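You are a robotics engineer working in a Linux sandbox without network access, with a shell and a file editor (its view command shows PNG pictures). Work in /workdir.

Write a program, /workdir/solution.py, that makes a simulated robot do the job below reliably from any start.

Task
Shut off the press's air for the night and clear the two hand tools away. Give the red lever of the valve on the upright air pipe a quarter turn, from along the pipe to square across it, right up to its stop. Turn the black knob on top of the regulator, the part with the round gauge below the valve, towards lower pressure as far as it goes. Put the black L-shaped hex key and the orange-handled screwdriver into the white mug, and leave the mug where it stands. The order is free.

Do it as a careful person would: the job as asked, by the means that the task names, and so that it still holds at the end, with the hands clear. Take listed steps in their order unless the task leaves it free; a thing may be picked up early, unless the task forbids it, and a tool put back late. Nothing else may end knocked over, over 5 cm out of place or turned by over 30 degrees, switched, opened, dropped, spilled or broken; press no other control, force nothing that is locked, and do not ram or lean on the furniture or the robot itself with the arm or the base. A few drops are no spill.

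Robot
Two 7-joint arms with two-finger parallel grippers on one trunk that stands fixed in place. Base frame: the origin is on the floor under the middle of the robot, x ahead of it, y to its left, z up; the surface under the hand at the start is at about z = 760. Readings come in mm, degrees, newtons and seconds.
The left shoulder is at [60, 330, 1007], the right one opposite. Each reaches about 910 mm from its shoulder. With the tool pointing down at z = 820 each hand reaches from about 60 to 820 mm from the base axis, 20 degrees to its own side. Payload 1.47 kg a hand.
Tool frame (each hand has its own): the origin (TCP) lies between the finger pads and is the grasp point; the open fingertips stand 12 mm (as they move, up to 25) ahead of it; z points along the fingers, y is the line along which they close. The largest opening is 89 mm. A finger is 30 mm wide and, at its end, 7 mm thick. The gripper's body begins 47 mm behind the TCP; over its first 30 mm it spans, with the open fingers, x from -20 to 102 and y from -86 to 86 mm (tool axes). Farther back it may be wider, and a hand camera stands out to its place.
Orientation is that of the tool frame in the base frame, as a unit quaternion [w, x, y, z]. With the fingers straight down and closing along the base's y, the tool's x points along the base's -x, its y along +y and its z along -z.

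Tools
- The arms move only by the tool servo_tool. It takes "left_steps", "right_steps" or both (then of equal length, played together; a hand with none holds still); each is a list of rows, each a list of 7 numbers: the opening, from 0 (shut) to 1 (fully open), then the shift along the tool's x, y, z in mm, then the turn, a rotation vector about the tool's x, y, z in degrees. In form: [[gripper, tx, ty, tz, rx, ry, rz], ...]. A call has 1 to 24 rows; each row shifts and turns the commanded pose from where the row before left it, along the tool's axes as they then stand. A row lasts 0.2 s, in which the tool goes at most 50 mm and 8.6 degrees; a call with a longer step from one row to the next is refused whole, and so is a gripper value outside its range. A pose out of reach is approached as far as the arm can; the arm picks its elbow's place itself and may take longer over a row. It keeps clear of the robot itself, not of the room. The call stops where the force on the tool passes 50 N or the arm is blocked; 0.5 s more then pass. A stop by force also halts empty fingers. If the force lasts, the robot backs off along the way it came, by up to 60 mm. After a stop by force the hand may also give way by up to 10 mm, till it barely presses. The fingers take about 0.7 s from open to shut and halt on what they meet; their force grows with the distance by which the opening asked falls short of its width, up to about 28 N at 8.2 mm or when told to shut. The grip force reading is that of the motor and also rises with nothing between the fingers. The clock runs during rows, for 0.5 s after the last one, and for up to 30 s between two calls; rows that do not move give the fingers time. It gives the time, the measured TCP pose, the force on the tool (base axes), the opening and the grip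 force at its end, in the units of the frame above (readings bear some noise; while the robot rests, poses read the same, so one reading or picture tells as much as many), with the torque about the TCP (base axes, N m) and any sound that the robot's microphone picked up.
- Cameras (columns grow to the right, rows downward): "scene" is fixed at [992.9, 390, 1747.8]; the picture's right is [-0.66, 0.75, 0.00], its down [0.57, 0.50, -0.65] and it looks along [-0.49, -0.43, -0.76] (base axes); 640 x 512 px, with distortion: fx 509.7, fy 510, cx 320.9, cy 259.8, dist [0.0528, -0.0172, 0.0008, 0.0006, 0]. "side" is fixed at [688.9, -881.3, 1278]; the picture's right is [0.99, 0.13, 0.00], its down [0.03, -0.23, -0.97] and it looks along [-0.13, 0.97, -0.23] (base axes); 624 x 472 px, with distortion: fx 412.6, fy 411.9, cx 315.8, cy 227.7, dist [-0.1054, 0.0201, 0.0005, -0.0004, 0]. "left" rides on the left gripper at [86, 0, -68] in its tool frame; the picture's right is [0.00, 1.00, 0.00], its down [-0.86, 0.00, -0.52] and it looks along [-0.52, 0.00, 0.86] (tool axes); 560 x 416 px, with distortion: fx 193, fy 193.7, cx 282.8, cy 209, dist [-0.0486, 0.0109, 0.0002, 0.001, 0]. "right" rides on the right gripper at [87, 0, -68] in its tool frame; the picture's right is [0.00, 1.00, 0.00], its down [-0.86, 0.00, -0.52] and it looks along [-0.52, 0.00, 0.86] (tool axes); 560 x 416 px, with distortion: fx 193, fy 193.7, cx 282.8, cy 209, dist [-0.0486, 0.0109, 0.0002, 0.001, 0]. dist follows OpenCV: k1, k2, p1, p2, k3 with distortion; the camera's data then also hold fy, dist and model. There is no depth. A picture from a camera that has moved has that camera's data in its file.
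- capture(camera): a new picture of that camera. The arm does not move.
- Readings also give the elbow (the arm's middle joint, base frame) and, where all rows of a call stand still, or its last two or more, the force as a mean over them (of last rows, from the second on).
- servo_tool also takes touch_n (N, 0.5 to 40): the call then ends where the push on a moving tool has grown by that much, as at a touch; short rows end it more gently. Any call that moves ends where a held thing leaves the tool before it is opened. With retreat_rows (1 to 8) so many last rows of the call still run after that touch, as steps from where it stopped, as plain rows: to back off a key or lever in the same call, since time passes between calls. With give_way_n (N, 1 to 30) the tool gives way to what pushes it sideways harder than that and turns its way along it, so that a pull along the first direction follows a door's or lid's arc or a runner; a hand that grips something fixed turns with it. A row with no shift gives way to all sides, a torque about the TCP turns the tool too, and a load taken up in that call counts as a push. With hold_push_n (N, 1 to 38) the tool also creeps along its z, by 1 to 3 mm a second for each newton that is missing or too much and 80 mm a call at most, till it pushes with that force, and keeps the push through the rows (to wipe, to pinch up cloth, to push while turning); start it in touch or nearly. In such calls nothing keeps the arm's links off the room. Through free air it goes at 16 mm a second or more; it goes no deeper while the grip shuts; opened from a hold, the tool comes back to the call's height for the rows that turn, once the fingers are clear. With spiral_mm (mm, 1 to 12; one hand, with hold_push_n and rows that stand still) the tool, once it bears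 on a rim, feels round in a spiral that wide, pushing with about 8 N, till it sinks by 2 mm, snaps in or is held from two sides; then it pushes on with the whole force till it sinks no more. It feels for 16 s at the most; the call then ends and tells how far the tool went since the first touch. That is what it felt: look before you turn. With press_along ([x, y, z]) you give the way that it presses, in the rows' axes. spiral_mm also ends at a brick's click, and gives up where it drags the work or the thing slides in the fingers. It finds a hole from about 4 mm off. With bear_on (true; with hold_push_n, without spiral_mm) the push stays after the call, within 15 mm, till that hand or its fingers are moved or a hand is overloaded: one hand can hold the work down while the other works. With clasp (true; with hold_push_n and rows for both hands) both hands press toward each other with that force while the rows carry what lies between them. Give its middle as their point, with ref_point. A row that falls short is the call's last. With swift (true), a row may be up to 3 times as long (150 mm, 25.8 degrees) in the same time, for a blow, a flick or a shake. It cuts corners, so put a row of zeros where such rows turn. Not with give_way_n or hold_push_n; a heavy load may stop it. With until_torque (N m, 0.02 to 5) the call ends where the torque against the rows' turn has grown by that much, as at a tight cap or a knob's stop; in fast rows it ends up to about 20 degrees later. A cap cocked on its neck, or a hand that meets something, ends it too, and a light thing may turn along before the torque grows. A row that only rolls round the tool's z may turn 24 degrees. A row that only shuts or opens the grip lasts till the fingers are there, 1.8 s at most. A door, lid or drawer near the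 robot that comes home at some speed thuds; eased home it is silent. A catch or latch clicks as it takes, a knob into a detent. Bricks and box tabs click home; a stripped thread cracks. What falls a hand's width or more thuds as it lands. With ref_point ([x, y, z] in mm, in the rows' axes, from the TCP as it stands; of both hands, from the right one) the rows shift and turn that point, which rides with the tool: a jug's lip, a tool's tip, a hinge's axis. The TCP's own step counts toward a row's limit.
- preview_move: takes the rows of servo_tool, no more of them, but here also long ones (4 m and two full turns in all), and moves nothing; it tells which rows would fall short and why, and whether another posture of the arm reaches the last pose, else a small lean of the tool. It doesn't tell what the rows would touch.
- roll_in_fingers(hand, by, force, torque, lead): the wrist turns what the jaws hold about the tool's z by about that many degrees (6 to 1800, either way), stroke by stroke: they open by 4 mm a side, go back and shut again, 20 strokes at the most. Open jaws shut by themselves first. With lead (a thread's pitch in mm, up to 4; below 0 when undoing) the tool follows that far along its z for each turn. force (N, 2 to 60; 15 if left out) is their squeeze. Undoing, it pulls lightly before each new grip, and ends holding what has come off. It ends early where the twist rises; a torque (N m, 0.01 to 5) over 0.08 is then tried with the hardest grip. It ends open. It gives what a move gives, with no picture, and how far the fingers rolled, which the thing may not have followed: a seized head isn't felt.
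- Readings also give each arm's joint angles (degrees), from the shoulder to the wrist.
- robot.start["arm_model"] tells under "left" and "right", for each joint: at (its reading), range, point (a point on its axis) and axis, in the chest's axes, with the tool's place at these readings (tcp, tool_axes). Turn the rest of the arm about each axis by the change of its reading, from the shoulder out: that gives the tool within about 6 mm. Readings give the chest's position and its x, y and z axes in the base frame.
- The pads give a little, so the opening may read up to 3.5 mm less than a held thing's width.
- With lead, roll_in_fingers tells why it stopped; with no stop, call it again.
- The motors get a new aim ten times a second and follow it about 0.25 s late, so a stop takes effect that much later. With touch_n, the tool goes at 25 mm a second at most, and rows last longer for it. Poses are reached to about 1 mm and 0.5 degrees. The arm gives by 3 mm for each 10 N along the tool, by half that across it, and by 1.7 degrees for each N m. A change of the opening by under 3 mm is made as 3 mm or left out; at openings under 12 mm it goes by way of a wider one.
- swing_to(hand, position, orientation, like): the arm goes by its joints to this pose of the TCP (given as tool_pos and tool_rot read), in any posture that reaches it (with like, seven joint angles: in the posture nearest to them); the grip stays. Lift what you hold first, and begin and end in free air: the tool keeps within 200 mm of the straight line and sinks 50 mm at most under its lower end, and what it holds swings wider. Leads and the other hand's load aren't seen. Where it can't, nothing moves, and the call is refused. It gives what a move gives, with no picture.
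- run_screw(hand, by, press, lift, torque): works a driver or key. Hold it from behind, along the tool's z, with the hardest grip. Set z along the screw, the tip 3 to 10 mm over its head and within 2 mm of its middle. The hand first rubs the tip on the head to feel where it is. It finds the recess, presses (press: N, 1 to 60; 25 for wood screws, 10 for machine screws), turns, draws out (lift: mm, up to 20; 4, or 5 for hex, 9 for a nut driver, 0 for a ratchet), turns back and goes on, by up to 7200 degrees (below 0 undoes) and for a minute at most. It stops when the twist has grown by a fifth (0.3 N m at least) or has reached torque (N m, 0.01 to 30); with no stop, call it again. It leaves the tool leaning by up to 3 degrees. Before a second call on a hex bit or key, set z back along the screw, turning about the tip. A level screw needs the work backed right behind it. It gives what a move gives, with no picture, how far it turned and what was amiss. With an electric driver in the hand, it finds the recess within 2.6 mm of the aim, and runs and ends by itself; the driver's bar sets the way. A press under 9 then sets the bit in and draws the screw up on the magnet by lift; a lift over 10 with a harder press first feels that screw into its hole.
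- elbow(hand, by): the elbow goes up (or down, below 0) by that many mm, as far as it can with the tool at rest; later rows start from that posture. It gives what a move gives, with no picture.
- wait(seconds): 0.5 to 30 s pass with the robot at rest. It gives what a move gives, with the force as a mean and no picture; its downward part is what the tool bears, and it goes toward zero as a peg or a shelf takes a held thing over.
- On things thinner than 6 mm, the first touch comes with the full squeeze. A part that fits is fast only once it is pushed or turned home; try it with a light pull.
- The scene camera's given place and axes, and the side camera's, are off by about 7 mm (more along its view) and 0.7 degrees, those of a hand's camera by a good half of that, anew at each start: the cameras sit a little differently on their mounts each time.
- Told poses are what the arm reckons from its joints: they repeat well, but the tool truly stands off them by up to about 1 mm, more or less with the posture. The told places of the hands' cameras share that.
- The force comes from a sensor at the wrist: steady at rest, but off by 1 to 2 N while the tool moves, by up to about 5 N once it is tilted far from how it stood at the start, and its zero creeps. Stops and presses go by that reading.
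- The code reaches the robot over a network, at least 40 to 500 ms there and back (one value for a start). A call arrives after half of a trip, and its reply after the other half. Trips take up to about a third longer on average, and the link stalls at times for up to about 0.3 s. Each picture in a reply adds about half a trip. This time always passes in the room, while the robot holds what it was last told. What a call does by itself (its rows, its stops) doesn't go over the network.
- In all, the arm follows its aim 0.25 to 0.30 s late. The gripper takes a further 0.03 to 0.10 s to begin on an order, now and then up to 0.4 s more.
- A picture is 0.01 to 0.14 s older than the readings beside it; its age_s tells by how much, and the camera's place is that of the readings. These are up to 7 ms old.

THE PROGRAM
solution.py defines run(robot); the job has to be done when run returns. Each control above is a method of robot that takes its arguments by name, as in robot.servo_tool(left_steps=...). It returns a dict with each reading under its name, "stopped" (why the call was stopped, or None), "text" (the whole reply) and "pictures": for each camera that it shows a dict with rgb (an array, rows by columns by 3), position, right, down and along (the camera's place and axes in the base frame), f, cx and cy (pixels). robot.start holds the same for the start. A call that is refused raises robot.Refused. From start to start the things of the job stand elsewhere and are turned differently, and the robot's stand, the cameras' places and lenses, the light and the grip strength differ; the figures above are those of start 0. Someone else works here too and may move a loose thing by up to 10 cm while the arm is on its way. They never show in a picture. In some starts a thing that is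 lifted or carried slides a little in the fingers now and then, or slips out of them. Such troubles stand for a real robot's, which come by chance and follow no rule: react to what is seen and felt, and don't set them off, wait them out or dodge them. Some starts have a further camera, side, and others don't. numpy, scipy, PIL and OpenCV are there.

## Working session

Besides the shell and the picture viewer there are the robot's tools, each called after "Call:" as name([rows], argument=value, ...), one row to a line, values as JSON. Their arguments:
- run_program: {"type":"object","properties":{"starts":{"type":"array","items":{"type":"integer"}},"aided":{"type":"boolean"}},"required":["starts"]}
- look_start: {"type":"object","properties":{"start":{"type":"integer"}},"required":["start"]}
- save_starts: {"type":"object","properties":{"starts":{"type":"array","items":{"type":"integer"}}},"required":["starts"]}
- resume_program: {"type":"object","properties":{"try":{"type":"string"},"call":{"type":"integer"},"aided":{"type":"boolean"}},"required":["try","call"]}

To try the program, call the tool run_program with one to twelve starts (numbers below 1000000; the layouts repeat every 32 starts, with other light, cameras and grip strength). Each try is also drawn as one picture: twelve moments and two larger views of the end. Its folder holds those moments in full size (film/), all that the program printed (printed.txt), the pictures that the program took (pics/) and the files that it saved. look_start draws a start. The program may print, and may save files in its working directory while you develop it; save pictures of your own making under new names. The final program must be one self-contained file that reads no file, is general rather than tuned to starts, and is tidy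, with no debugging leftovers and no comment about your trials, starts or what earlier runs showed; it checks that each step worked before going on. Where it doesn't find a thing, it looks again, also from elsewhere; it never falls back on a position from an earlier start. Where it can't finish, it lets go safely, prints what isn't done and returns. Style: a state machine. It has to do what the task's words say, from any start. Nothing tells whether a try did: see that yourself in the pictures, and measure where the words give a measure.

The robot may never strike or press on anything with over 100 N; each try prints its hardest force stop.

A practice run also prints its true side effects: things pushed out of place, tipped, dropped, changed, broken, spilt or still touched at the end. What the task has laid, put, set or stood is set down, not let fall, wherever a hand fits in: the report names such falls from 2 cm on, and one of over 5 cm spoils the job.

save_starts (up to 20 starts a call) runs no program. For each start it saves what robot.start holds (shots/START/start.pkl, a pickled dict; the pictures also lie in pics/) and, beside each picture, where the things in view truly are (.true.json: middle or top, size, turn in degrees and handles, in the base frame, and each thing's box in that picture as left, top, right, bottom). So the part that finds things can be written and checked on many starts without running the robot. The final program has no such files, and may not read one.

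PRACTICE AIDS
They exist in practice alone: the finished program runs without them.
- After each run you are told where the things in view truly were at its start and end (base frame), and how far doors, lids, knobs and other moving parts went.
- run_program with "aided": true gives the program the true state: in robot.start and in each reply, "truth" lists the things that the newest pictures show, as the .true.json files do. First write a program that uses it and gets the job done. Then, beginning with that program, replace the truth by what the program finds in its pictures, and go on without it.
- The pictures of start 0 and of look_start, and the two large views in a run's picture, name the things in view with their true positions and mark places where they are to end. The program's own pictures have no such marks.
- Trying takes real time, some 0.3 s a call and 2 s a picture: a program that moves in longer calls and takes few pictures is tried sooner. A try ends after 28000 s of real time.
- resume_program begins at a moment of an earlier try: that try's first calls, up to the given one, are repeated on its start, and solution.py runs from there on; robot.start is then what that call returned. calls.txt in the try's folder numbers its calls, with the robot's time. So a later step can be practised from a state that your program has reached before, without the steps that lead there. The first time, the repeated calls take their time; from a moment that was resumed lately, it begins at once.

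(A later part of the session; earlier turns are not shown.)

```bash
cd /workdir; cat tab.py; python3 tab.py; cat dev/base.py dev/cam0.py
```

```text
import pickle,json,glob,numpy as np,sys,os
for i in sorted(int(x) for x in os.listdir('shots')):
    s=pickle.load(open(f'shots/{i}/start.pkl','rb'))
    T={}
    for f in glob.glob(f'shots/{i}/pics/*.true.json'):
        for t in json.load(open(f))['things']: T[t['name']]=t
    print(i,list(s['pictures']),s['left_tool_pos'],s['right_tool_pos'],s['chest position'],s['pictures']['scene']['position'])
    for n,t in T.items():
        print('    ',n,{k:v for k,v in t.items() if k not in('name','box','moves','tilt')})
0 ['scene', 'right', 'left', 'side'] [282.1, 152.2, 1305.0] [308.9, -84.7, 1305.3] [-0.0, 0.1, 1007.0] [ 992.9  390.  1747.8]
     red air valve {'centre': [821.0, 50.0, 1179.0], 'handles': [[821.0, 50.0, 1195.0]], 'axis': [-1.0, 0.0, 0.0], 'pivot': [821.0, 50.0, 1125.0], 'now': 0.0, 'shut_open': [90.0, 0.0]}
     pressure knob {'centre': [850.0, -45.0, 971.0], 'handles': [[850.0, -45.0, 973.0]], 'axis': [0.0, 0.0, -1.0], 'pivot': [850.0, -45.0, 956.0], 'now': 200.0, 'shut_open': [0.0, 320.0]}
     hex key {'centre': [715.0, 158.0, 762.0], 'size': [95.0, 36.0, 5.0], 'yaw': -12.0, 'foot_top_z': [760.0, 765.0], 'handles': [[703.0, 145.0, 762.0]]}
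     mug {'centre': [473.0, 50.0, 807.0], 'size': [116.0, 78.0, 95.0], 'yaw': 166.0, 'foot_top_z': [760.0, 855.0], 'handles': [[420.0, 63.0, 815.0]]}
     cross screwdriver {'centre': [581.0, -139.0, 775.0], 'size': [204.0, 34.0, 31.0], 'yaw': 55.0, 'foot_top_z': [760.0, 791.0], 'handles': [[549.0, -186.0, 775.0]]}
1 ['scene', 'right', 'left', 'side'] [300.7, 110.3, 1304.9] [288.8, -138.8, 1305.0] [-0.1, 0.0, 1007.0] [ 405.1 -844.  1557. ]
     red air valve {'centre': [821.0, 50.0, 1179.0], 'handles': [[821.0, 50.0, 1195.0]], 'axis': [-1.0, 0.0, 0.0], 'pivot': [821.0, 50.0, 1125.0], 'now': 0.0, 'shut_open': [90.0, 0.0]}
     pressure knob {'centre': [850.0, -45.0, 971.0], 'handles': [[850.0, -45.0, 973.0]], 'axis': [0.0, 0.0, -1.0], 'pivot': [850.0, -45.0, 956.0], 'now': 200.0, 'shut_open': [0.0, 320.0]}
     hex key {'centre': [553.0, 134.0, 762.0], 'size': [95.0, 36.0, 5.0], 'yaw': 70.0, 'foot_top_z': [760.0, 765.0], 'handles': [[564.0, 120.0, 762.0]]}
     mug {'centre': [379.0, -103.0, 807.0], 'size': [116.0, 78.0, 95.0], 'yaw': -153.0, 'foot_top_z': [760.0, 855.0], 'handles': [[331.0, -128.0, 815.0]]}
     cross screwdriver {'centre': [676.0, -200.0, 775.0], 'size': [204.0, 34.0, 31.0], 'yaw': -40.0, 'foot_top_z': [760.0, 791.0], 'handles': [[632.0, -164.0, 775.0]]}
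2 ['scene', 'right', 'left', 'side'] [242.0, 209.7, 1345.1] [314.9, -60.6, 1304.9] [-0.1, 0.2, 1007.0] [1147.6   22.1 1800.6]
     red air valve {'centre': [871.0, 200.0, 1179.0], 'handles': [[871.0, 200.0, 1195.0]], 'axis': [-1.0, 0.0, 0.0], 'pivot': [871.0, 200.0, 1125.0], 'now': 0.0, 'shut_open': [90.0, 0.0]}
     pressure knob {'centre': [900.0, 105.0, 971.0], 'handles': [[900.0, 105.0, 973.0]], 'axis': [0.0, 0.0, -1.0], 'pivot': [900.0, 105.0, 956.0], 'now': 200.0, 'shut_open': [0.0, 320.0]}
     hex key {'centre': [808.0, 79.0, 762.0], 'size': [95.0, 36.0, 5.0], 'yaw': -82.0, 'foot_top_z': [760.0, 765.0], 'handles': [[792.0, 86.0, 762.0]]}
     mug {'centre': [353.0, 142.0, 807.0], 'size': [116.0, 78.0, 95.0], 'yaw': -61.0, 'foot_top_z': [760.0, 855.0], 'handles': [[379.0, 96.0, 815.0]]}
     cross screwdriver {'centre': [669.0, 43.0, 775.0], 'size': [204.0, 34.0, 31.0], 'yaw': 17.0, 'foot_top_z': [760.0, 791.0], 'handles': [[615.0, 26.0, 775.0]]}
3 ['scene', 'right', 'left', 'side'] [292.9, 129.3, 1305.1] [295.4, -123.9, 1304.6] [0.3, 0.1, 1007.0] [1041.7  384.6 1686.6]
     red air valve {'centre': [821.0, 50.0, 1179.0], 'handles': [[821.0, 50.0, 1195.0]], 'axis': [-1.0, 0.0, 0.0], 'pivot': [821.0, 50.0, 1125.0], 'now': 0.0, 'shut_open': [90.0, 0.0]}
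     pressure knob {'centre': [850.0, -45.0, 971.0], 'handles': [[850.0, -45.0, 973.0]], 'axis': [0.0, 0.0, -1.0], 'pivot': [850.0, -45.0, 956.0], 'now': 200.0, 'shut_open': [0.0, 320.0]}
     hex key {'centre': [652.0, 10.0, 762.0], 'size': [95.0, 36.0, 5.0], 'yaw': -175.0, 'foot_top_z': [760.0, 765.0], 'handles': [[660.0, 26.0, 762.0]]}
     mug {'centre': [448.0, 3.0, 807.0], 'size': [116.0, 78.0, 95.0], 'yaw': 45.0, 'foot_top_z': [760.0, 855.0], 'handles': [[486.0, 40.0, 815.0]]}
     cross screwdriver {'centre': [436.0, -329.0, 775.0], 'size': [204.0, 34.0, 31.0], 'yaw': -87.0, 'foot_top_z': [760.0, 791.0], 'handles': [[433.0, -273.0, 775.0]]}
4 ['scene', 'right', 'left', 'side'] [299.8, 112.9, 1305.4] [290.5, -135.2, 1304.9] [0.1, 0.0, 1007.0] [ 562.9 -881.7 1670.5]
     red air valve {'centre': [821.0, 50.0, 1179.0], 'handles': [[821.0, 50.0, 1195.0]], 'axis': [-1.0, 0.0, 0.0], 'pivot': [821.0, 50.0, 1125.0], 'now': 0.0, 'shut_open': [90.0, 0.0]}
     pressure knob {'centre': [850.0, -45.0, 971.0], 'handles': [[850.0, -45.0, 973.0]], 'axis': [0.0, 0.0, -1.0], 'pivot': [850.0, -45.0, 956.0], 'now': 200.0, 'shut_open': [0.0, 320.0]}
     hex key {'centre': [543.0, -243.0, 762.0], 'size': [95.0, 36.0, 5.0], 'yaw': -93.0, 'foot_top_z': [760.0, 765.0], 'handles': [[528.0, -233.0, 762.0]]}
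     mug {'centre': [324.0, -34.0, 807.0], 'size': [116.0, 78.0, 95.0], 'yaw': 96.0, 'foot_top_z': [760.0, 855.0], 'handles': [[319.0, 19.0, 815.0]]}
     cross screwdriver {'centre': [365.0, -251.0, 775.0], 'size': [204.0, 34.0, 31.0], 'yaw': 54.0, 'foot_top_z': [760.0, 791.0], 'handles': [[332.0, -297.0, 775.0]]}
5 ['scene', 'right', 'left', 'side'] [298.1, 502.3, 1304.6] [263.0, -184.0, 1304.8] [-0.0, 0.1, 1006.9] [ 497.7 -737.6 1586.1]
     red air valve {'centre': [821.0, 50.0, 1179.0], 'handles': [[821.0, 50.0, 1195.0]], 'axis': [-1.0, 0.0, 0.0], 'pivot': [821.0, 50.0, 1125.0], 'now': 0.0, 'shut_open': [90.0, 0.0]}
     pressure knob {'centre': [850.0, -45.0, 971.0], 'handles': [[850.0, -45.0, 973.0]], 'axis': [0.0, 0.0, -1.0], 'pivot': [850.0, -45.0, 956.0], 'now': 200.0, 'shut_open': [0.0, 320.0]}
     hex key {'centre': [630.0, -200.0, 762.0], 'size': [95.0, 36.0, 5.0], 'yaw': 53.0, 'foot_top_z': [760.0, 765.0], 'handles': [[636.0, -217.0, 762.0]]}
     mug {'centre': [353.0, -268.0, 807.0], 'size': [116.0, 78.0, 95.0], 'yaw': -142.0, 'foot_top_z': [760.0, 855.0], 'handles': [[311.0, -301.0, 815.0]]}
     cross screwdriver {'centre': [543.0, -183.0, 775.0], 'size': [204.0, 34.0, 31.0], 'yaw': -94.0, 'foot_top_z': [760.0, 791.0], 'handles': [[547.0, -127.0, 775.0]]}
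6 ['scene', 'right', 'left', 'side'] [310.9, 74.6, 1305.1] [273.5, -167.1, 1305.1] [0.0, -0.1, 1007.1] [ 616.8  646.2 1616.7]
     red air valve {'centre': [871.0, -100.0, 1179.0], 'handles': [[871.0, -100.0, 1195.0]], 'axis': [-1.0, 0.0, 0.0], 'pivot': [871.0, -100.0, 1125.0], 'now': 0.0, 'shut_open': [90.0, 0.0]}
     pressure knob {'centre': [900.0, -195.0, 971.0], 'handles': [[900.0, -195.0, 973.0]], 'axis': [0.0, 0.0, -1.0], 'pivot': [900.0, -195.0, 956.0], 'now': 200.0, 'shut_open': [0.0, 320.0]}
     hex key {'centre': [683.0, -63.0, 762.0], 'size': [95.0, 36.0, 5.0], 'yaw': 157.0, 'foot_top_z': [760.0, 765.0], 'handles': [[698.0, -53.0, 762.0]]}
     mug {'centre': [422.0, -22.0, 807.0], 'size': [116.0, 78.0, 95.0], 'yaw': 100.0, 'foot_top_z': [760.0, 855.0], 'handles': [[413.0, 30.0, 815.0]]}
     cross screwdriver {'centre': [607.0, -231.0, 775.0], 'size': [204.0, 34.0, 31.0], 'yaw': -149.0, 'foot_top_z': [760.0, 791.0], 'handles': [[656.0, -202.0, 775.0]]}
7 ['scene', 'right', 'left', 'side'] [287.6, 140.0, 1305.3] [296.7, -120.7, 1305.1] [-0.1, 0.1, 1007.0] [ 637.   727.5 1641.8]
     red air valve {'centre': [821.0, 50.0, 1179.0], 'handles': [[821.0, 50.0, 1195.0]], 'axis': [-1.0, 0.0, 0.0], 'pivot': [821.0, 50.0, 1125.0], 'now': 0.0, 'shut_open': [90.0, 0.0]}
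     pressure knob {'centre': [850.0, -45.0, 971.0], 'handles': [[850.0, -45.0, 973.0]], 'axis': [0.0, 0.0, -1.0], 'pivot': [850.0, -45.0, 956.0], 'now': 200.0, 'shut_open': [0.0, 320.0]}
     hex key {'centre': [638.0, 146.0, 762.0], 'size': [95.0, 36.0, 5.0], 'yaw': -84.0, 'foot_top_z': [760.0, 765.0], 'handles': [[622.0, 154.0, 762.0]]}
     mug {'centre': [355.0, 69.0, 807.0], 'size': [116.0, 78.0, 95.0], 'yaw': -99.0, 'foot_top_z': [760.0, 855.0], 'handles': [[347.0, 16.0, 815.0]]}
     cross screwdriver {'centre': [554.0, -146.0, 775.0], 'size': [204.0, 34.0, 31.0], 'yaw': 37.0, 'foot_top_z': [760.0, 791.0], 'handles': [[509.0, -180.0, 775.0]]}
8 ['scene', 'right', 'left', 'side'] [267.9, 175.4, 1304.0] [315.4, -57.3, 1304.8] [0.0, 0.1, 1007.0] [ 381.7  743.1 1777.3]
     red air valve {'centre': [871.0, 200.0, 1179.0], 'handles': [[871.0, 200.0, 1195.0]], 'axis': [-1.0, 0.0, 0.0], 'pivot': [871.0, 200.0, 1125.0], 'now': 0.0, 'shut_open': [90.0, 0.0]}
     pressure knob {'centre': [900.0, 105.0, 971.0], 'handles': [[900.0, 105.0, 973.0]], 'axis': [0.0, 0.0, -1.0], 'pivot': [900.0, 105.0, 956.0], 'now': 200.0, 'shut_open': [0.0, 320.0]}
     hex key {'centre': [599.0, 146.0, 762.0], 'size': [95.0, 36.0, 5.0], 'yaw': -106.0, 'foot_top_z': [760.0, 765.0], 'handles': [[587.0, 159.0, 762.0]]}
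     mug {'centre': [336.0, 241.0, 807.0], 'size': [116.0, 78.0, 95.0], 'yaw': 85.0, 'foot_top_z': [760.0, 855.0], 'handles': [[341.0, 294.0, 815.0]]}
     cross screwdriver {'centre': [480.0, -130.0, 775.0], 'size': [204.0, 34.0, 31.0], 'yaw': 41.0, 'foot_top_z': [760.0, 791.0], 'handles': [[438.0, -167.0, 775.0]]}
9 ['scene', 'right', 'left', 'side'] [302.2, 496.2, 1304.4] [272.8, -168.1, 1338.6] [-0.1, -0.2, 1007.1] [1176.8 -183.2 1819.8]
     red air valve {'centre': [821.0, 50.0, 1179.0], 'handles': [[821.0, 50.0, 1195.0]], 'axis': [-1.0, 0.0, 0.0], 'pivot': [821.0, 50.0, 1125.0], 'now': 0.0, 'shut_open': [90.0, 0.0]}
     pressure knob {'centre': [850.0, -45.0, 971.0], 'handles': [[850.0, -45.0, 973.0]], 'axis': [0.0, 0.0, -1.0], 'pivot': [850.0, -45.0, 956.0], 'now': 200.0, 'shut_open': [0.0, 320.0]}
     hex key {'centre': [505.0, -280.0, 762.0], 'size': [95.0, 36.0, 5.0], 'yaw': -51.0, 'foot_top_z': [760.0, 765.0], 'handles': [[487.0, -282.0, 762.0]]}
     mug {'centre': [301.0, -140.0, 807.0], 'size': [116.0, 78.0, 95.0], 'yaw': -96.0, 'foot_top_z': [760.0, 855.0], 'handles': [[295.0, -193.0, 815.0]]}
     cross screwdriver {'centre': [405.0, -403.0, 775.0], 'size': [204.0, 34.0, 31.0], 'yaw': 91.0, 'foot_top_z': [760.0, 791.0], 'handles': [[406.0, -460.0, 775.0]]}
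10 ['scene', 'right', 'left', 'side'] [191.5, 256.6, 1343.6] [327.0, -329.8, 1229.7] [0.1, 0.1, 1007.0] [ 710.2 -506.1 1776.9]
     red air valve {'centre': [757.0, 474.0, 1179.0], 'handles': [[757.0, 474.0, 1195.0]], 'axis': [-0.71, -0.71, 0.0], 'pivot': [757.0, 474.0, 1125.0], 'now': 0.0, 'shut_open': [90.0, 0.0]}
     pressure knob {'centre': [845.0, 428.0, 971.0], 'handles': [[845.0, 428.0, 973.0]], 'axis': [0.0, 0.0, -1.0], 'pivot': [845.0, 428.0, 956.0], 'now': 200.0, 'shut_open': [0.0, 320.0]}
     hex key {'centre': [647.0, 149.0, 762.0], 'size': [95.0, 36.0, 5.0], 'yaw': 115.0, 'foot_top_z': [760.0, 765.0], 'handles': [[665.0, 147.0, 762.0]]}
     mug {'centre': [316.0, 147.0, 807.0], 'size': [116.0, 78.0, 95.0], 'yaw': -103.0, 'foot_top_z': [760.0, 855.0], 'handles': [[304.0, 95.0, 815.0]]}
     cross screwdriver {'centre': [470.0, 186.0, 775.0], 'size': [204.0, 34.0, 31.0], 'yaw': -53.0, 'foot_top_z': [760.0, 791.0], 'handles': [[436.0, 231.0, 775.0]]}
11 ['scene', 'right', 'left', 'side'] [253.0, 195.9, 1304.8] [317.9, -40.0, 1304.7] [0.1, 0.0, 1006.8] [ 969.1  523.5 1841.4]
     red air valve {'centre': [821.0, 250.0, 1179.0], 'handles': [[821.0, 250.0, 1195.0]], 'axis': [-1.0, 0.0, 0.0], 'pivot': [821.0, 250.0, 1125.0], 'now': 0.0, 'shut_open': [90.0, 0.0]}
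     pressure knob {'centre': [850.0, 155.0, 971.0], 'handles': [[850.0, 155.0, 973.0]], 'axis': [0.0, 0.0, -1.0], 'pivot': [850.0, 155.0, 956.0], 'now': 200.0, 'shut_open': [0.0, 320.0]}
     hex key {'centre': [689.0, -53.0, 762.0], 'size': [95.0, 36.0, 5.0], 'yaw': -167.0, 'foot_top_z': [760.0, 765.0], 'handles': [[695.0, -36.0, 762.0]]}
     mug {'centre': [271.0, 169.0, 807.0], 'size': [116.0, 78.0, 95.0], 'yaw': -135.0, 'foot_top_z': [760.0, 855.0], 'handles': [[234.0, 131.0, 815.0]]}
     cross screwdriver {'centre': [806.0, 12.0, 775.0], 'size': [204.0, 34.0, 31.0], 'yaw': 105.0, 'foot_top_z': [760.0, 791.0], 'handles': [[821.0, -43.0, 775.0]]}
12 ['scene', 'right', 'left', 'side'] [241.7, 210.7, 1304.9] [315.2, -54.1, 1305.1] [0.2, -0.0, 1006.9] [ 280.5  626.6 1897.2]
     red air valve {'centre': [821.0, 250.0, 1179.0], 'handles': [[821.0, 250.0, 1195.0]], 'axis': [-1.0, 0.0, 0.0], 'pivot': [821.0, 250.0, 1125.0], 'now': 0.0, 'shut_open': [90.0, 0.0]}
     pressure knob {'centre': [850.0, 155.0, 971.0], 'handles': [[850.0, 155.0, 973.0]], 'axis': [0.0, 0.0, -1.0], 'pivot': [850.0, 155.0, 956.0], 'now': 200.0, 'shut_open': [0.0, 320.0]}
     hex key {'centre': [752.0, 36.0, 762.0], 'size': [95.0, 36.0, 5.0], 'yaw': -174.0, 'foot_top_z': [760.0, 765.0], 'handles': [[760.0, 52.0, 762.0]]}
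     mug {'centre': [283.0, 291.0, 807.0], 'size': [116.0, 78.0, 95.0], 'yaw': 164.0, 'foot_top_z': [760.0, 855.0], 'handles': [[231.0, 306.0, 815.0]]}
     cross screwdriver {'centre': [449.0, -124.0, 775.0], 'size': [204.0, 34.0, 31.0], 'yaw': -1.0, 'foot_top_z': [760.0, 791.0], 'handles': [[392.0, -123.0, 775.0]]}
13 ['scene', 'right', 'left', 'side'] [304.8, 100.2, 1304.7] [277.4, -160.6, 1304.5] [0.0, -0.0, 1006.8] [ 561.9  636.6 1738.1]
     red air valve {'centre': [821.0, 50.0, 1179.0], 'handles': [[821.0, 50.0, 1195.0]], 'axis': [-1.0, 0.0, 0.0], 'pivot': [821.0, 50.0, 1125.0], 'now': 0.0, 'shut_open': [90.0, 0.0]}
     pressure knob {'centre': [850.0, -45.0, 971.0], 'handles': [[850.0, -45.0, 973.0]], 'axis': [0.0, 0.0, -1.0], 'pivot': [850.0, -45.0, 956.0], 'now': 200.0, 'shut_open': [0.0, 320.0]}
     hex key {'centre': [661.0, -28.0, 762.0], 'size': [95.0, 36.0, 5.0], 'yaw': 156.0, 'foot_top_z': [760.0, 765.0], 'handles': [[676.0, -18.0, 762.0]]}
     mug {'centre': [315.0, -184.0, 807.0], 'size': [116.0, 78.0, 95.0], 'yaw': -108.0, 'foot_top_z': [760.0, 855.0], 'handles': [[299.0, -235.0, 815.0]]}
     cross screwdriver {'centre': [499.0, -1.0, 775.0], 'size': [204.0, 34.0, 31.0], 'yaw': 84.0, 'foot_top_z': [760.0, 791.0], 'handles': [[493.0, -57.0, 775.0]]}
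14 ['scene', 'right', 'left', 'side'] [292.3, 130.6, 1305.1] [298.5, -115.7, 1305.1] [-0.0, -0.1, 1007.2] [1111.1 -158.3 1792.5]
     red air valve {'centre': [821.0, 50.0, 1179.0], 'handles': [[821.0, 50.0, 1195.0]], 'axis': [-1.0, 0.0, 0.0], 'pivot': [821.0, 50.0, 1125.0], 'now': 0.0, 'shut_open': [90.0, 0.0]}
     pressure knob {'centre': [850.0, -45.0, 971.0], 'handles': [[850.0, -45.0, 973.0]], 'axis': [0.0, 0.0, -1.0], 'pivot': [850.0, -45.0, 956.0], 'now': 200.0, 'shut_open': [0.0, 320.0]}
     hex key {'centre': [614.0, -150.0, 762.0], 'size': [95.0, 36.0, 5.0], 'yaw': 155.0, 'foot_top_z': [760.0, 765.0], 'handles': [[629.0, -140.0, 762.0]]}
     mug {'centre': [441.0, 80.0, 807.0], 'size': [116.0, 78.0, 95.0], 'yaw': -172.0, 'foot_top_z': [760.0, 855.0], 'handles': [[388.0, 72.0, 815.0]]}
     cross screwdriver {'centre': [275.0, -130.0, 775.0], 'size': [204.0, 34.0, 31.0], 'yaw': -57.0, 'foot_top_z': [760.0, 791.0], 'handles': [[244.0, -83.0, 775.0]]}
< truncated lines 100-131 >
....0], 'handles': [[821.0, 250.0, 1195.0]], 'axis': [-1.0, 0.0, 0.0], 'pivot': [821.0, 250.0, 1125.0], 'now': 0.0, 'shut_open': [90.0, 0.0]}
     pressure knob {'centre': [850.0, 155.0, 971.0], 'handles': [[850.0, 155.0, 973.0]], 'axis': [0.0, 0.0, -1.0], 'pivot': [850.0, 155.0, 956.0], 'now': 200.0, 'shut_open': [0.0, 320.0]}
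     hex key {'centre': [370.0, 230.0, 762.0], 'size': [95.0, 36.0, 5.0], 'yaw': -86.0, 'foot_top_z': [760.0, 765.0], 'handles': [[354.0, 238.0, 762.0]]}
     mug {'centre': [405.0, 91.0, 807.0], 'size': [116.0, 78.0, 95.0], 'yaw': 116.0, 'foot_top_z': [760.0, 855.0], 'handles': [[382.0, 139.0, 815.0]]}
     cross screwdriver {'centre': [471.0, -99.0, 775.0], 'size': [204.0, 34.0, 31.0], 'yaw': 35.0, 'foot_top_z': [760.0, 791.0], 'handles': [[425.0, -131.0, 775.0]]}
21 ['scene', 'right', 'left', 'side'] [296.3, 121.5, 1304.9] [293.3, -127.8, 1326.1] [-0.0, -0.0, 1007.1] [ 995.7  454.1 1675.9]
     red air valve {'centre': [821.0, 50.0, 1179.0], 'handles': [[821.0, 50.0, 1195.0]], 'axis': [-1.0, 0.0, 0.0], 'pivot': [821.0, 50.0, 1125.0], 'now': 0.0, 'shut_open': [90.0, 0.0]}
     pressure knob {'centre': [850.0, -45.0, 971.0], 'handles': [[850.0, -45.0, 973.0]], 'axis': [0.0, 0.0, -1.0], 'pivot': [850.0, -45.0, 956.0], 'now': 200.0, 'shut_open': [0.0, 320.0]}
     hex key {'centre': [767.0, 31.0, 762.0], 'size': [95.0, 36.0, 5.0], 'yaw': 48.0, 'foot_top_z': [760.0, 765.0], 'handles': [[772.0, 14.0, 762.0]]}
     mug {'centre': [373.0, -91.0, 807.0], 'size': [116.0, 78.0, 95.0], 'yaw': 40.0, 'foot_top_z': [760.0, 855.0], 'handles': [[414.0, -56.0, 815.0]]}
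     cross screwdriver {'centre': [531.0, -249.0, 775.0], 'size': [204.0, 34.0, 31.0], 'yaw': -126.0, 'foot_top_z': [760.0, 791.0], 'handles': [[564.0, -203.0, 775.0]]}
22 ['scene', 'right', 'left', 'side'] [308.6, 85.8, 1304.9] [277.8, -159.4, 1304.6] [-0.0, 0.0, 1007.0] [ 234.4  639.7 1616. ]
     red air valve {'centre': [821.0, 50.0, 1179.0], 'handles': [[821.0, 50.0, 1195.0]], 'axis': [-1.0, 0.0, 0.0], 'pivot': [821.0, 50.0, 1125.0], 'now': 0.0, 'shut_open': [90.0, 0.0]}
     pressure knob {'centre': [850.0, -45.0, 971.0], 'handles': [[850.0, -45.0, 973.0]], 'axis': [0.0, 0.0, -1.0], 'pivot': [850.0, -45.0, 956.0], 'now': 200.0, 'shut_open': [0.0, 320.0]}
     hex key {'centre': [503.0, 62.0, 762.0], 'size': [95.0, 36.0, 5.0], 'yaw': -77.0, 'foot_top_z': [760.0, 765.0], 'handles': [[486.0, 68.0, 762.0]]}
     mug {'centre': [444.0, -156.0, 807.0], 'size': [116.0, 78.0, 95.0], 'yaw': -10.0, 'foot_top_z': [760.0, 855.0], 'handles': [[497.0, -165.0, 815.0]]}
     cross screwdriver {'centre': [721.0, -166.0, 775.0], 'size': [204.0, 34.0, 31.0], 'yaw': 51.0, 'foot_top_z': [760.0, 791.0], 'handles': [[685.0, -210.0, 775.0]]}
23 ['scene', 'right', 'left', 'side'] [282.8, 151.7, 1304.3] [295.4, -123.9, 1305.2] [-0.2, 0.0, 1006.9] [ 526.9 -535.7 1858.2]
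     red air valve {'centre': [821.0, 50.0, 1179.0], 'handles': [[821.0, 50.0, 1195.0]], 'axis': [-1.0, 0.0, 0.0], 'pivot': [821.0, 50.0, 1125.0], 'now': 0.0, 'shut_open': [90.0, 0.0]}
     pressure knob {'centre': [850.0, -45.0, 971.0], 'handles': [[850.0, -45.0, 973.0]], 'axis': [0.0, 0.0, -1.0], 'pivot': [850.0, -45.0, 956.0], 'now': 200.0, 'shut_open': [0.0, 320.0]}
     hex key {'centre': [661.0, 161.0, 762.0], 'size': [95.0, 36.0, 5.0], 'yaw': -117.0, 'foot_top_z': [760.0, 765.0], 'handles': [[652.0, 176.0, 762.0]]}
     mug {'centre': [381.0, 12.0, 807.0], 'size': [116.0, 78.0, 95.0], 'yaw': -153.0, 'foot_top_z': [760.0, 855.0], 'handles': [[334.0, -13.0, 815.0]]}
     cross screwdriver {'centre': [748.0, -88.0, 775.0], 'size': [204.0, 34.0, 31.0], 'yaw': -151.0, 'foot_top_z': [760.0, 791.0], 'handles': [[797.0, -60.0, 775.0]]}
24 ['scene', 'right', 'left', 'side'] [262.2, 184.1, 1304.8] [306.3, -93.8, 1304.4] [0.1, -0.1, 1007.0] [ 684.7  814.7 1595.5]
     red air valve {'centre': [821.0, 100.0, 1179.0], 'handles': [[821.0, 100.0, 1195.0]], 'axis': [-1.0, 0.0, 0.0], 'pivot': [821.0, 100.0, 1125.0], 'now': 0.0, 'shut_open': [90.0, 0.0]}
     pressure knob {'centre': [850.0, 5.0, 971.0], 'handles': [[850.0, 5.0, 973.0]], 'axis': [0.0, 0.0, -1.0], 'pivot': [850.0, 5.0, 956.0], 'now': 200.0, 'shut_open': [0.0, 320.0]}
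     hex key {'centre': [546.0, 135.0, 762.0], 'size': [95.0, 36.0, 5.0], 'yaw': 9.0, 'foot_top_z': [760.0, 765.0], 'handles': [[539.0, 118.0, 762.0]]}
     mug {'centre': [369.0, 149.0, 807.0], 'size': [116.0, 78.0, 95.0], 'yaw': 79.0, 'foot_top_z': [760.0, 855.0], 'handles': [[379.0, 202.0, 815.0]]}
     cross screwdriver {'centre': [698.0, 129.0, 775.0], 'size': [204.0, 34.0, 31.0], 'yaw': -39.0, 'foot_top_z': [760.0, 791.0], 'handles': [[654.0, 164.0, 775.0]]}
25 ['scene', 'right', 'left', 'side'] [309.8, 81.1, 1305.1] [285.9, -144.1, 1332.6] [0.0, 0.1, 1007.0] [1006.   306.6 1832.3]
     red air valve {'centre': [871.0, 0.0, 1179.0], 'handles': [[871.0, 0.0, 1195.0]], 'axis': [-1.0, 0.0, 0.0], 'pivot': [871.0, 0.0, 1125.0], 'now': 0.0, 'shut_open': [90.0, 0.0]}
     pressure knob {'centre': [900.0, -95.0, 971.0], 'handles': [[900.0, -95.0, 973.0]], 'axis': [0.0, 0.0, -1.0], 'pivot': [900.0, -95.0, 956.0], 'now': 200.0, 'shut_open': [0.0, 320.0]}
     hex key {'centre': [621.0, -80.0, 762.0], 'size': [95.0, 36.0, 5.0], 'yaw': 109.0, 'foot_top_z': [760.0, 765.0], 'handles': [[638.0, -84.0, 762.0]]}
     mug {'centre': [348.0, -75.0, 807.0], 'size': [116.0, 78.0, 95.0], 'yaw': -32.0, 'foot_top_z': [760.0, 855.0], 'handles': [[394.0, -103.0, 815.0]]}
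     cross screwdriver {'centre': [816.0, -189.0, 775.0], 'size': [204.0, 34.0, 31.0], 'yaw': 53.0, 'foot_top_z': [760.0, 791.0], 'handles': [[782.0, -234.0, 775.0]]}
26 ['scene', 'right', 'left', 'side'] [281.2, 153.9, 1304.9] [311.7, -72.9, 1304.4] [0.0, 0.1, 1007.1] [1311.4  -26.  2132.5]
     red air valve {'centre': [871.0, 200.0, 1179.0], 'handles': [[871.0, 200.0, 1195.0]], 'axis': [-1.0, 0.0, 0.0], 'pivot': [871.0, 200.0, 1125.0], 'now': 0.0, 'shut_open': [90.0, 0.0]}
     pressure knob {'centre': [900.0, 105.0, 971.0], 'handles': [[900.0, 105.0, 973.0]], 'axis': [0.0, 0.0, -1.0], 'pivot': [900.0, 105.0, 956.0], 'now': 200.0, 'shut_open': [0.0, 320.0]}
     hex key {'centre': [608.0, -5.0, 762.0], 'size': [95.0, 36.0, 5.0], 'yaw': 43.0, 'foot_top_z': [760.0, 765.0], 'handles': [[611.0, -23.0, 762.0]]}
     mug {'centre': [400.0, 90.0, 807.0], 'size': [116.0, 78.0, 95.0], 'yaw': -114.0, 'foot_top_z': [760.0, 855.0], 'handles': [[378.0, 41.0, 815.0]]}
     cross screwdriver {'centre': [799.0, 7.0, 775.0], 'size': [204.0, 34.0, 31.0], 'yaw': -36.0, 'foot_top_z': [760.0, 791.0], 'handles': [[753.0, 40.0, 775.0]]}
27 ['scene', 'right', 'left', 'side'] [287.8, 140.1, 1304.9] [294.5, -126.2, 1304.2] [0.0, 0.1, 1007.1] [ 482.6  451.4 1852.3]
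     red air valve {'centre': [821.0, 0.0, 1179.0], 'handles': [[821.0, 0.0, 1195.0]], 'axis': [-1.0, 0.0, 0.0], 'pivot': [821.0, 0.0, 1125.0], 'now': 0.0, 'shut_open': [90.0, 0.0]}
     pressure knob {'centre': [850.0, -95.0, 971.0], 'handles': [[850.0, -95.0, 973.0]], 'axis': [0.0, 0.0, -1.0], 'pivot': [850.0, -95.0, 956.0], 'now': 200.0, 'shut_open': [0.0, 320.0]}
     hex key {'centre': [413.0, -81.0, 762.0], 'size': [95.0, 36.0, 5.0], 'yaw': -19.0, 'foot_top_z': [760.0, 765.0], 'handles': [[399.0, -92.0, 762.0]]}
     mug {'centre': [396.0, 100.0, 807.0], 'size': [116.0, 78.0, 95.0], 'yaw': 24.0, 'foot_top_z': [760.0, 855.0], 'handles': [[445.0, 122.0, 815.0]]}
     cross screwdriver {'centre': [330.0, -255.0, 775.0], 'size': [204.0, 34.0, 31.0], 'yaw': 54.0, 'foot_top_z': [760.0, 791.0], 'handles': [[297.0, -301.0, 775.0]]}
28 ['scene', 'right', 'left', 'side'] [264.0, 180.8, 1333.0] [312.9, -68.0, 1305.1] [-0.0, -0.0, 1007.0] [ 773.2 -531.7 1794.6]
     red air valve {'centre': [871.0, 200.0, 1179.0], 'handles': [[871.0, 200.0, 1195.0]], 'axis': [-1.0, 0.0, 0.0], 'pivot': [871.0, 200.0, 1125.0], 'now': 0.0, 'shut_open': [90.0, 0.0]}
     pressure knob {'centre': [900.0, 105.0, 971.0], 'handles': [[900.0, 105.0, 973.0]], 'axis': [0.0, 0.0, -1.0], 'pivot': [900.0, 105.0, 956.0], 'now': 200.0, 'shut_open': [0.0, 320.0]}
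     hex key {'centre': [799.0, 91.0, 762.0], 'size': [95.0, 36.0, 5.0], 'yaw': -20.0, 'foot_top_z': [760.0, 765.0], 'handles': [[785.0, 80.0, 762.0]]}
     mug {'centre': [460.0, 12.0, 807.0], 'size': [116.0, 78.0, 95.0], 'yaw': 64.0, 'foot_top_z': [760.0, 855.0], 'handles': [[484.0, 60.0, 815.0]]}
     cross screwdriver {'centre': [567.0, -54.0, 775.0], 'size': [204.0, 34.0, 31.0], 'yaw': 80.0, 'foot_top_z': [760.0, 791.0], 'handles': [[558.0, -110.0, 775.0]]}
29 ['scene', 'right', 'left', 'side'] [291.3, 133.9, 1305.0] [306.6, -93.2, 1305.2] [0.2, 0.2, 1006.9] [1212.2  768.2 1788.1]
     red air valve {'centre': [821.0, 50.0, 1179.0], 'handles': [[821.0, 50.0, 1195.0]], 'axis': [-1.0, 0.0, 0.0], 'pivot': [821.0, 50.0, 1125.0], 'now': 0.0, 'shut_open': [90.0, 0.0]}
     pressure knob {'centre': [850.0, -45.0, 971.0], 'handles': [[850.0, -45.0, 973.0]], 'axis': [0.0, 0.0, -1.0], 'pivot': [850.0, -45.0, 956.0], 'now': 200.0, 'shut_open': [0.0, 320.0]}
     hex key {'centre': [475.0, -33.0, 762.0], 'size': [95.0, 36.0, 5.0], 'yaw': 105.0, 'foot_top_z': [760.0, 765.0], 'handles': [[492.0, -38.0, 762.0]]}
     mug {'centre': [282.0, 118.0, 807.0], 'size': [116.0, 78.0, 95.0], 'yaw': 95.0, 'foot_top_z': [760.0, 855.0], 'handles': [[277.0, 171.0, 815.0]]}
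     cross screwdriver {'centre': [389.0, -191.0, 775.0], 'size': [204.0, 34.0, 31.0], 'yaw': -32.0, 'foot_top_z': [760.0, 791.0], 'handles': [[341.0, -161.0, 775.0]]}
30 ['scene', 'right', 'left', 'side'] [274.9, 164.8, 1305.1] [311.2, -76.8, 1304.5] [0.0, -0.2, 1007.0] [ 906.9 -668.9 1610.6]
     red air valve {'centre': [821.0, 150.0, 1179.0], 'handles': [[821.0, 150.0, 1195.0]], 'axis': [-1.0, 0.0, 0.0], 'pivot': [821.0, 150.0, 1125.0], 'now': 0.0, 'shut_open': [90.0, 0.0]}
     pressure knob {'centre': [850.0, 55.0, 971.0], 'handles': [[850.0, 55.0, 973.0]], 'axis': [0.0, 0.0, -1.0], 'pivot': [850.0, 55.0, 956.0], 'now': 200.0, 'shut_open': [0.0, 320.0]}
     hex key {'centre': [803.0, 51.0, 762.0], 'size': [95.0, 36.0, 5.0], 'yaw': -74.0, 'foot_top_z': [760.0, 765.0], 'handles': [[786.0, 56.0, 762.0]]}
     mug {'centre': [299.0, -139.0, 807.0], 'size': [116.0, 78.0, 95.0], 'yaw': -163.0, 'foot_top_z': [760.0, 855.0], 'handles': [[248.0, -155.0, 815.0]]}
     cross screwdriver {'centre': [478.0, -9.0, 775.0], 'size': [204.0, 34.0, 31.0], 'yaw': 122.0, 'foot_top_z': [760.0, 791.0], 'handles': [[508.0, -57.0, 775.0]]}
31 ['scene', 'right', 'left', 'side'] [309.4, 84.3, 1304.8] [258.7, -188.6, 1341.3] [0.1, -0.2, 1007.1] [ 536.   615.7 1692.3]
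     red air valve {'centre': [821.0, 50.0, 1179.0], 'handles': [[821.0, 50.0, 1195.0]], 'axis': [-1.0, 0.0, 0.0], 'pivot': [821.0, 50.0, 1125.0], 'now': 0.0, 'shut_open': [90.0, 0.0]}
     pressure knob {'centre': [850.0, -45.0, 971.0], 'handles': [[850.0, -45.0, 973.0]], 'axis': [0.0, 0.0, -1.0], 'pivot': [850.0, -45.0, 956.0], 'now': 200.0, 'shut_open': [0.0, 320.0]}
     hex key {'centre': [590.0, -324.0, 762.0], 'size': [95.0, 36.0, 5.0], 'yaw': -177.0, 'foot_top_z': [760.0, 765.0], 'handles': [[598.0, -308.0, 762.0]]}
     mug {'centre': [412.0, -273.0, 807.0], 'size': [116.0, 78.0, 95.0], 'yaw': -167.0, 'foot_top_z': [760.0, 855.0], 'handles': [[359.0, -286.0, 815.0]]}
     cross screwdriver {'centre': [723.0, -198.0, 775.0], 'size': [204.0, 34.0, 31.0], 'yaw': -96.0, 'foot_top_z': [760.0, 791.0], 'handles': [[728.0, -142.0, 775.0]]}
import numpy as np, pickle, time
from scipy.spatial.transform import Rotation as Rot
def unit(v):
    v=np.asarray(v,float); return v/np.linalg.norm(v)
def rot(axis,deg): return Rot.from_rotvec(unit(axis)*np.radians(deg)).as_matrix()
def q2R(q): return Rot.from_quat([q[1],q[2],q[3],q[0]]).as_matrix()
def R2q(R):
    x,y,z,w=Rot.from_matrix(R).as_quat(); return [float(w),float(x),float(y),float(z)]
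def frame(z,x):
    z=unit(z); x=np.asarray(x,float); x=unit(x-z*(x@z)); return np.column_stack([x,np.cross(z,x),z])
class B:
    def __init__(s,robot):
        s.r=robot; s.last=robot.start; s.g={h:robot.start[h+'_width']/89 for h in('left','right')}; s.log=[]
    def pose(s,h): return np.array(s.last[h+'_tool_pos']),q2R(s.last[h+'_tool_rot'])
    def rows(s,h,p,R,g,mm=40,deg=8,frm=None):
        p0,R0=frm or s.pose(h)
        rv=Rot.from_matrix(R0.T@R).as_rotvec()
        n=int(max(1,np.ceil(np.linalg.norm(p-p0)/mm),np.ceil(np.degrees(np.linalg.norm(rv))/deg)))
        out=[];Rk=R0
        for i in range(n):
            out.append([float(g),*map(float,Rk.T@(p-p0)/n),*map(float,np.degrees(rv)/n)])
            Rk=Rk@Rot.from_rotvec(rv/n).as_matrix()
        return out
    def go(s,h,p,R=None,g=None,mm=40,deg=8,**kw):
        p=np.array(p,float)
        if R is None: R=s.pose(h)[1]
        if g is not None: s.g[h]=g
        rows=s.rows(h,p,R,min(1,s.g[h]),mm,deg)
        for i in range(0,len(rows),24):
            t=time.time()
            s.last=s.r.servo_tool(**{h+'_steps':rows[i:i+24]},**kw)
            s.show(h,'go')
            if s.last['stopped']: break
        return s.last
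    def show(s,h,tag=''):
        l=s.last
        print(tag,h,'t',l['time_s'],l[h+'_tool_pos'],'q',l[h+'_joint angles'],'F',l[h+'_ft_force'],'T',l[h+'_torque'],'w',l[h+'_width'],l[h+'_finger_force'],l['stopped'],list(l.get('pictures',{})))
    def cap(s,c,name):
        r=s.r.capture(camera=c)
        pickle.dump((r['pictures'][c],{k:v for k,v in s.last.items() if k!='pictures'}),open(name+'.pkl','wb'))
        return r
import cv2
def proj(c,P):
    P=np.atleast_2d(np.asarray(P,float))-c['position']
    X=P@np.array([c['right'],c['down'],c['along']]).T
    x=X[:,0]/X[:,2];y=X[:,1]/X[:,2]
    k1,k2,p1,p2,k3=c.get('dist',[0]*5); r2=x*x+y*y; k=1+k1*r2+k2*r2*r2+k3*r2**3
    return np.c_[c['f']*(x*k+2*p1*x*y+p2*(r2+2*x*x))+c['cx'],c.get('fy',c['f'])*(y*k+p1*(r2+2*y*y)+2*p2*x*y)+c['cy']]
def ortho(c,o,u,v,ur,vr,s=1.0):
    U,V=np.meshgrid(np.arange(ur[0],ur[1],1/s),np.arange(vr[0],vr[1],1/s))
    P=np.asarray(o)+U.reshape(-1,1)*np.asarray(u)+V.reshape(-1,1)*np.asarray(v)
    m=proj(c,P).astype(np.float32).reshape(*U.shape,2)
    return cv2.remap(c['rgb'],m[...,0],m[...,1],cv2.INTER_CUBIC)
def grid(im,ur,vr,s,step=20):
    im=im.copy(); ov=im.copy()
    for u in range(int(np.ceil(ur[0]/step))*step,int(ur[1]),step):
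        x=int((u-ur[0])*s); cv2.line(ov,(x,0),(x,im.shape[0]),(255,255,0) if u==0 else (0,255,255),1); cv2.putText(im,str(u),(x+1,10),0,0.33,(255,255,0))
    for v in range(int(np.ceil(vr[0]/step))*step,int(vr[1]),step):
        y=int((v-vr[0])*s); cv2.line(ov,(0,y),(im.shape[1],y),(255,255,0) if v==0 else (0,255,255),1); cv2.putText(im,str(v),(0,y-1),0,0.33,(255,255,0))
    return cv2.addWeighted(im,0.75,ov,0.25,0)
def gam(im,g=0.6): return (255*(im/255.)**g).astype(np.uint8)
def save(n,im): cv2.imwrite('/workdir/v/'+n+'.png',im[...,::-1])
```

View /workdir/start0/pics/000_scene.png

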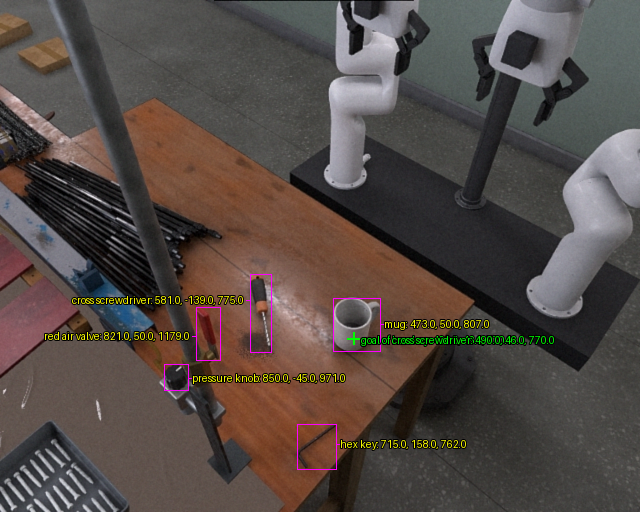

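```bash
cd /workdir; ls v | head -80; cat dev/e5.py | tail -30; ls runs/007_start11 runs/007_start11/pics; cat runs/007_start11/calls.txt | head
```

```text
h.png
h2.png
sc0.png
sc1.png
sc2.png
sc3.png
def run(robot):
    b=B(robot); A={h:Arm(robot.start,h) for h in('left','right')}
    J=lambda h:b.last[h+'_joint angles']
    def sw(h,p,R,q):
        q1=A[h].ik(np.array(p,float),R,q); q=q if q1 is None else q1
        try:
            b.last=b.r.swing_to(hand=h,position=[float(x) for x in p],orientation=R2q(R),like=[float(x) for x in q]); 
            b.show(h,'sw %s'%np.round(q)); return True
        except b.r.Refused as e: print('refused',np.round(q),np.round(p),e)
    T={t['name']:t for t in robot.start['truth']}
    F=np.array(T['red air valve']['pivot'])*[1,1,0]+[29,0,0]
    sw('left',[300,450,1300],frame([0,0,-1],[1,0,0]),[0,0,0,90,0,90,0])
    sw('right',[400,-200,1200],frame([0,0,-1],[1,0,0]),[0,0,0,90,0,90,0])
    b.go('right',F+[-200,-260,900],frame([1,0,-0.8],[0,0,1])); b.cap('right','p0')
    b.go('right',F+[-200,-220,830],frame([1,0,-0.6],[0,0,1])); b.cap('right','p1')
    b.go('right',F+[-150,-200,920],frame([1,0,-1.5],[1,0,0])); b.cap('right','p2')
    b.go('right',[450,-200,1100],frame([0,0,-1],[1,0,0]))
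    # does swing_to see the room?
    sw('right',[450,-300,900],frame([0,0,-1],[1,0,0]),J('right'))
    sw('right',[450,-300,790],frame([0,0,-1],[1,0,0]),J('right'))
    sw('right',[450,-300,768],frame([0,0,-1],[1,0,0]),J('right'))
runs/007_start11:
calls.txt
film
film.png
p0.pkl
p1.pkl
p2.pkl
pics
printed.txt
solution.py

runs/007_start11/pics:
000_left.json
000_left.png
000_right.json
000_right.png
000_scene.json
000_scene.png
000_side.json
000_side.png
005_right.json
005_right.png
007_right.json
007_right.png
010_right.json
010_right.png
1 3.1 s swing_to
2 6.8 s swing_to
3 9.8 s servo_tool
4 9.8 s capture
5 11.2 s servo_tool
6 11.2 s capture
7 13.5 s servo_tool
8 13.6 s capture
9 17.0 s servo_tool
10 18.5 s swing_to
```

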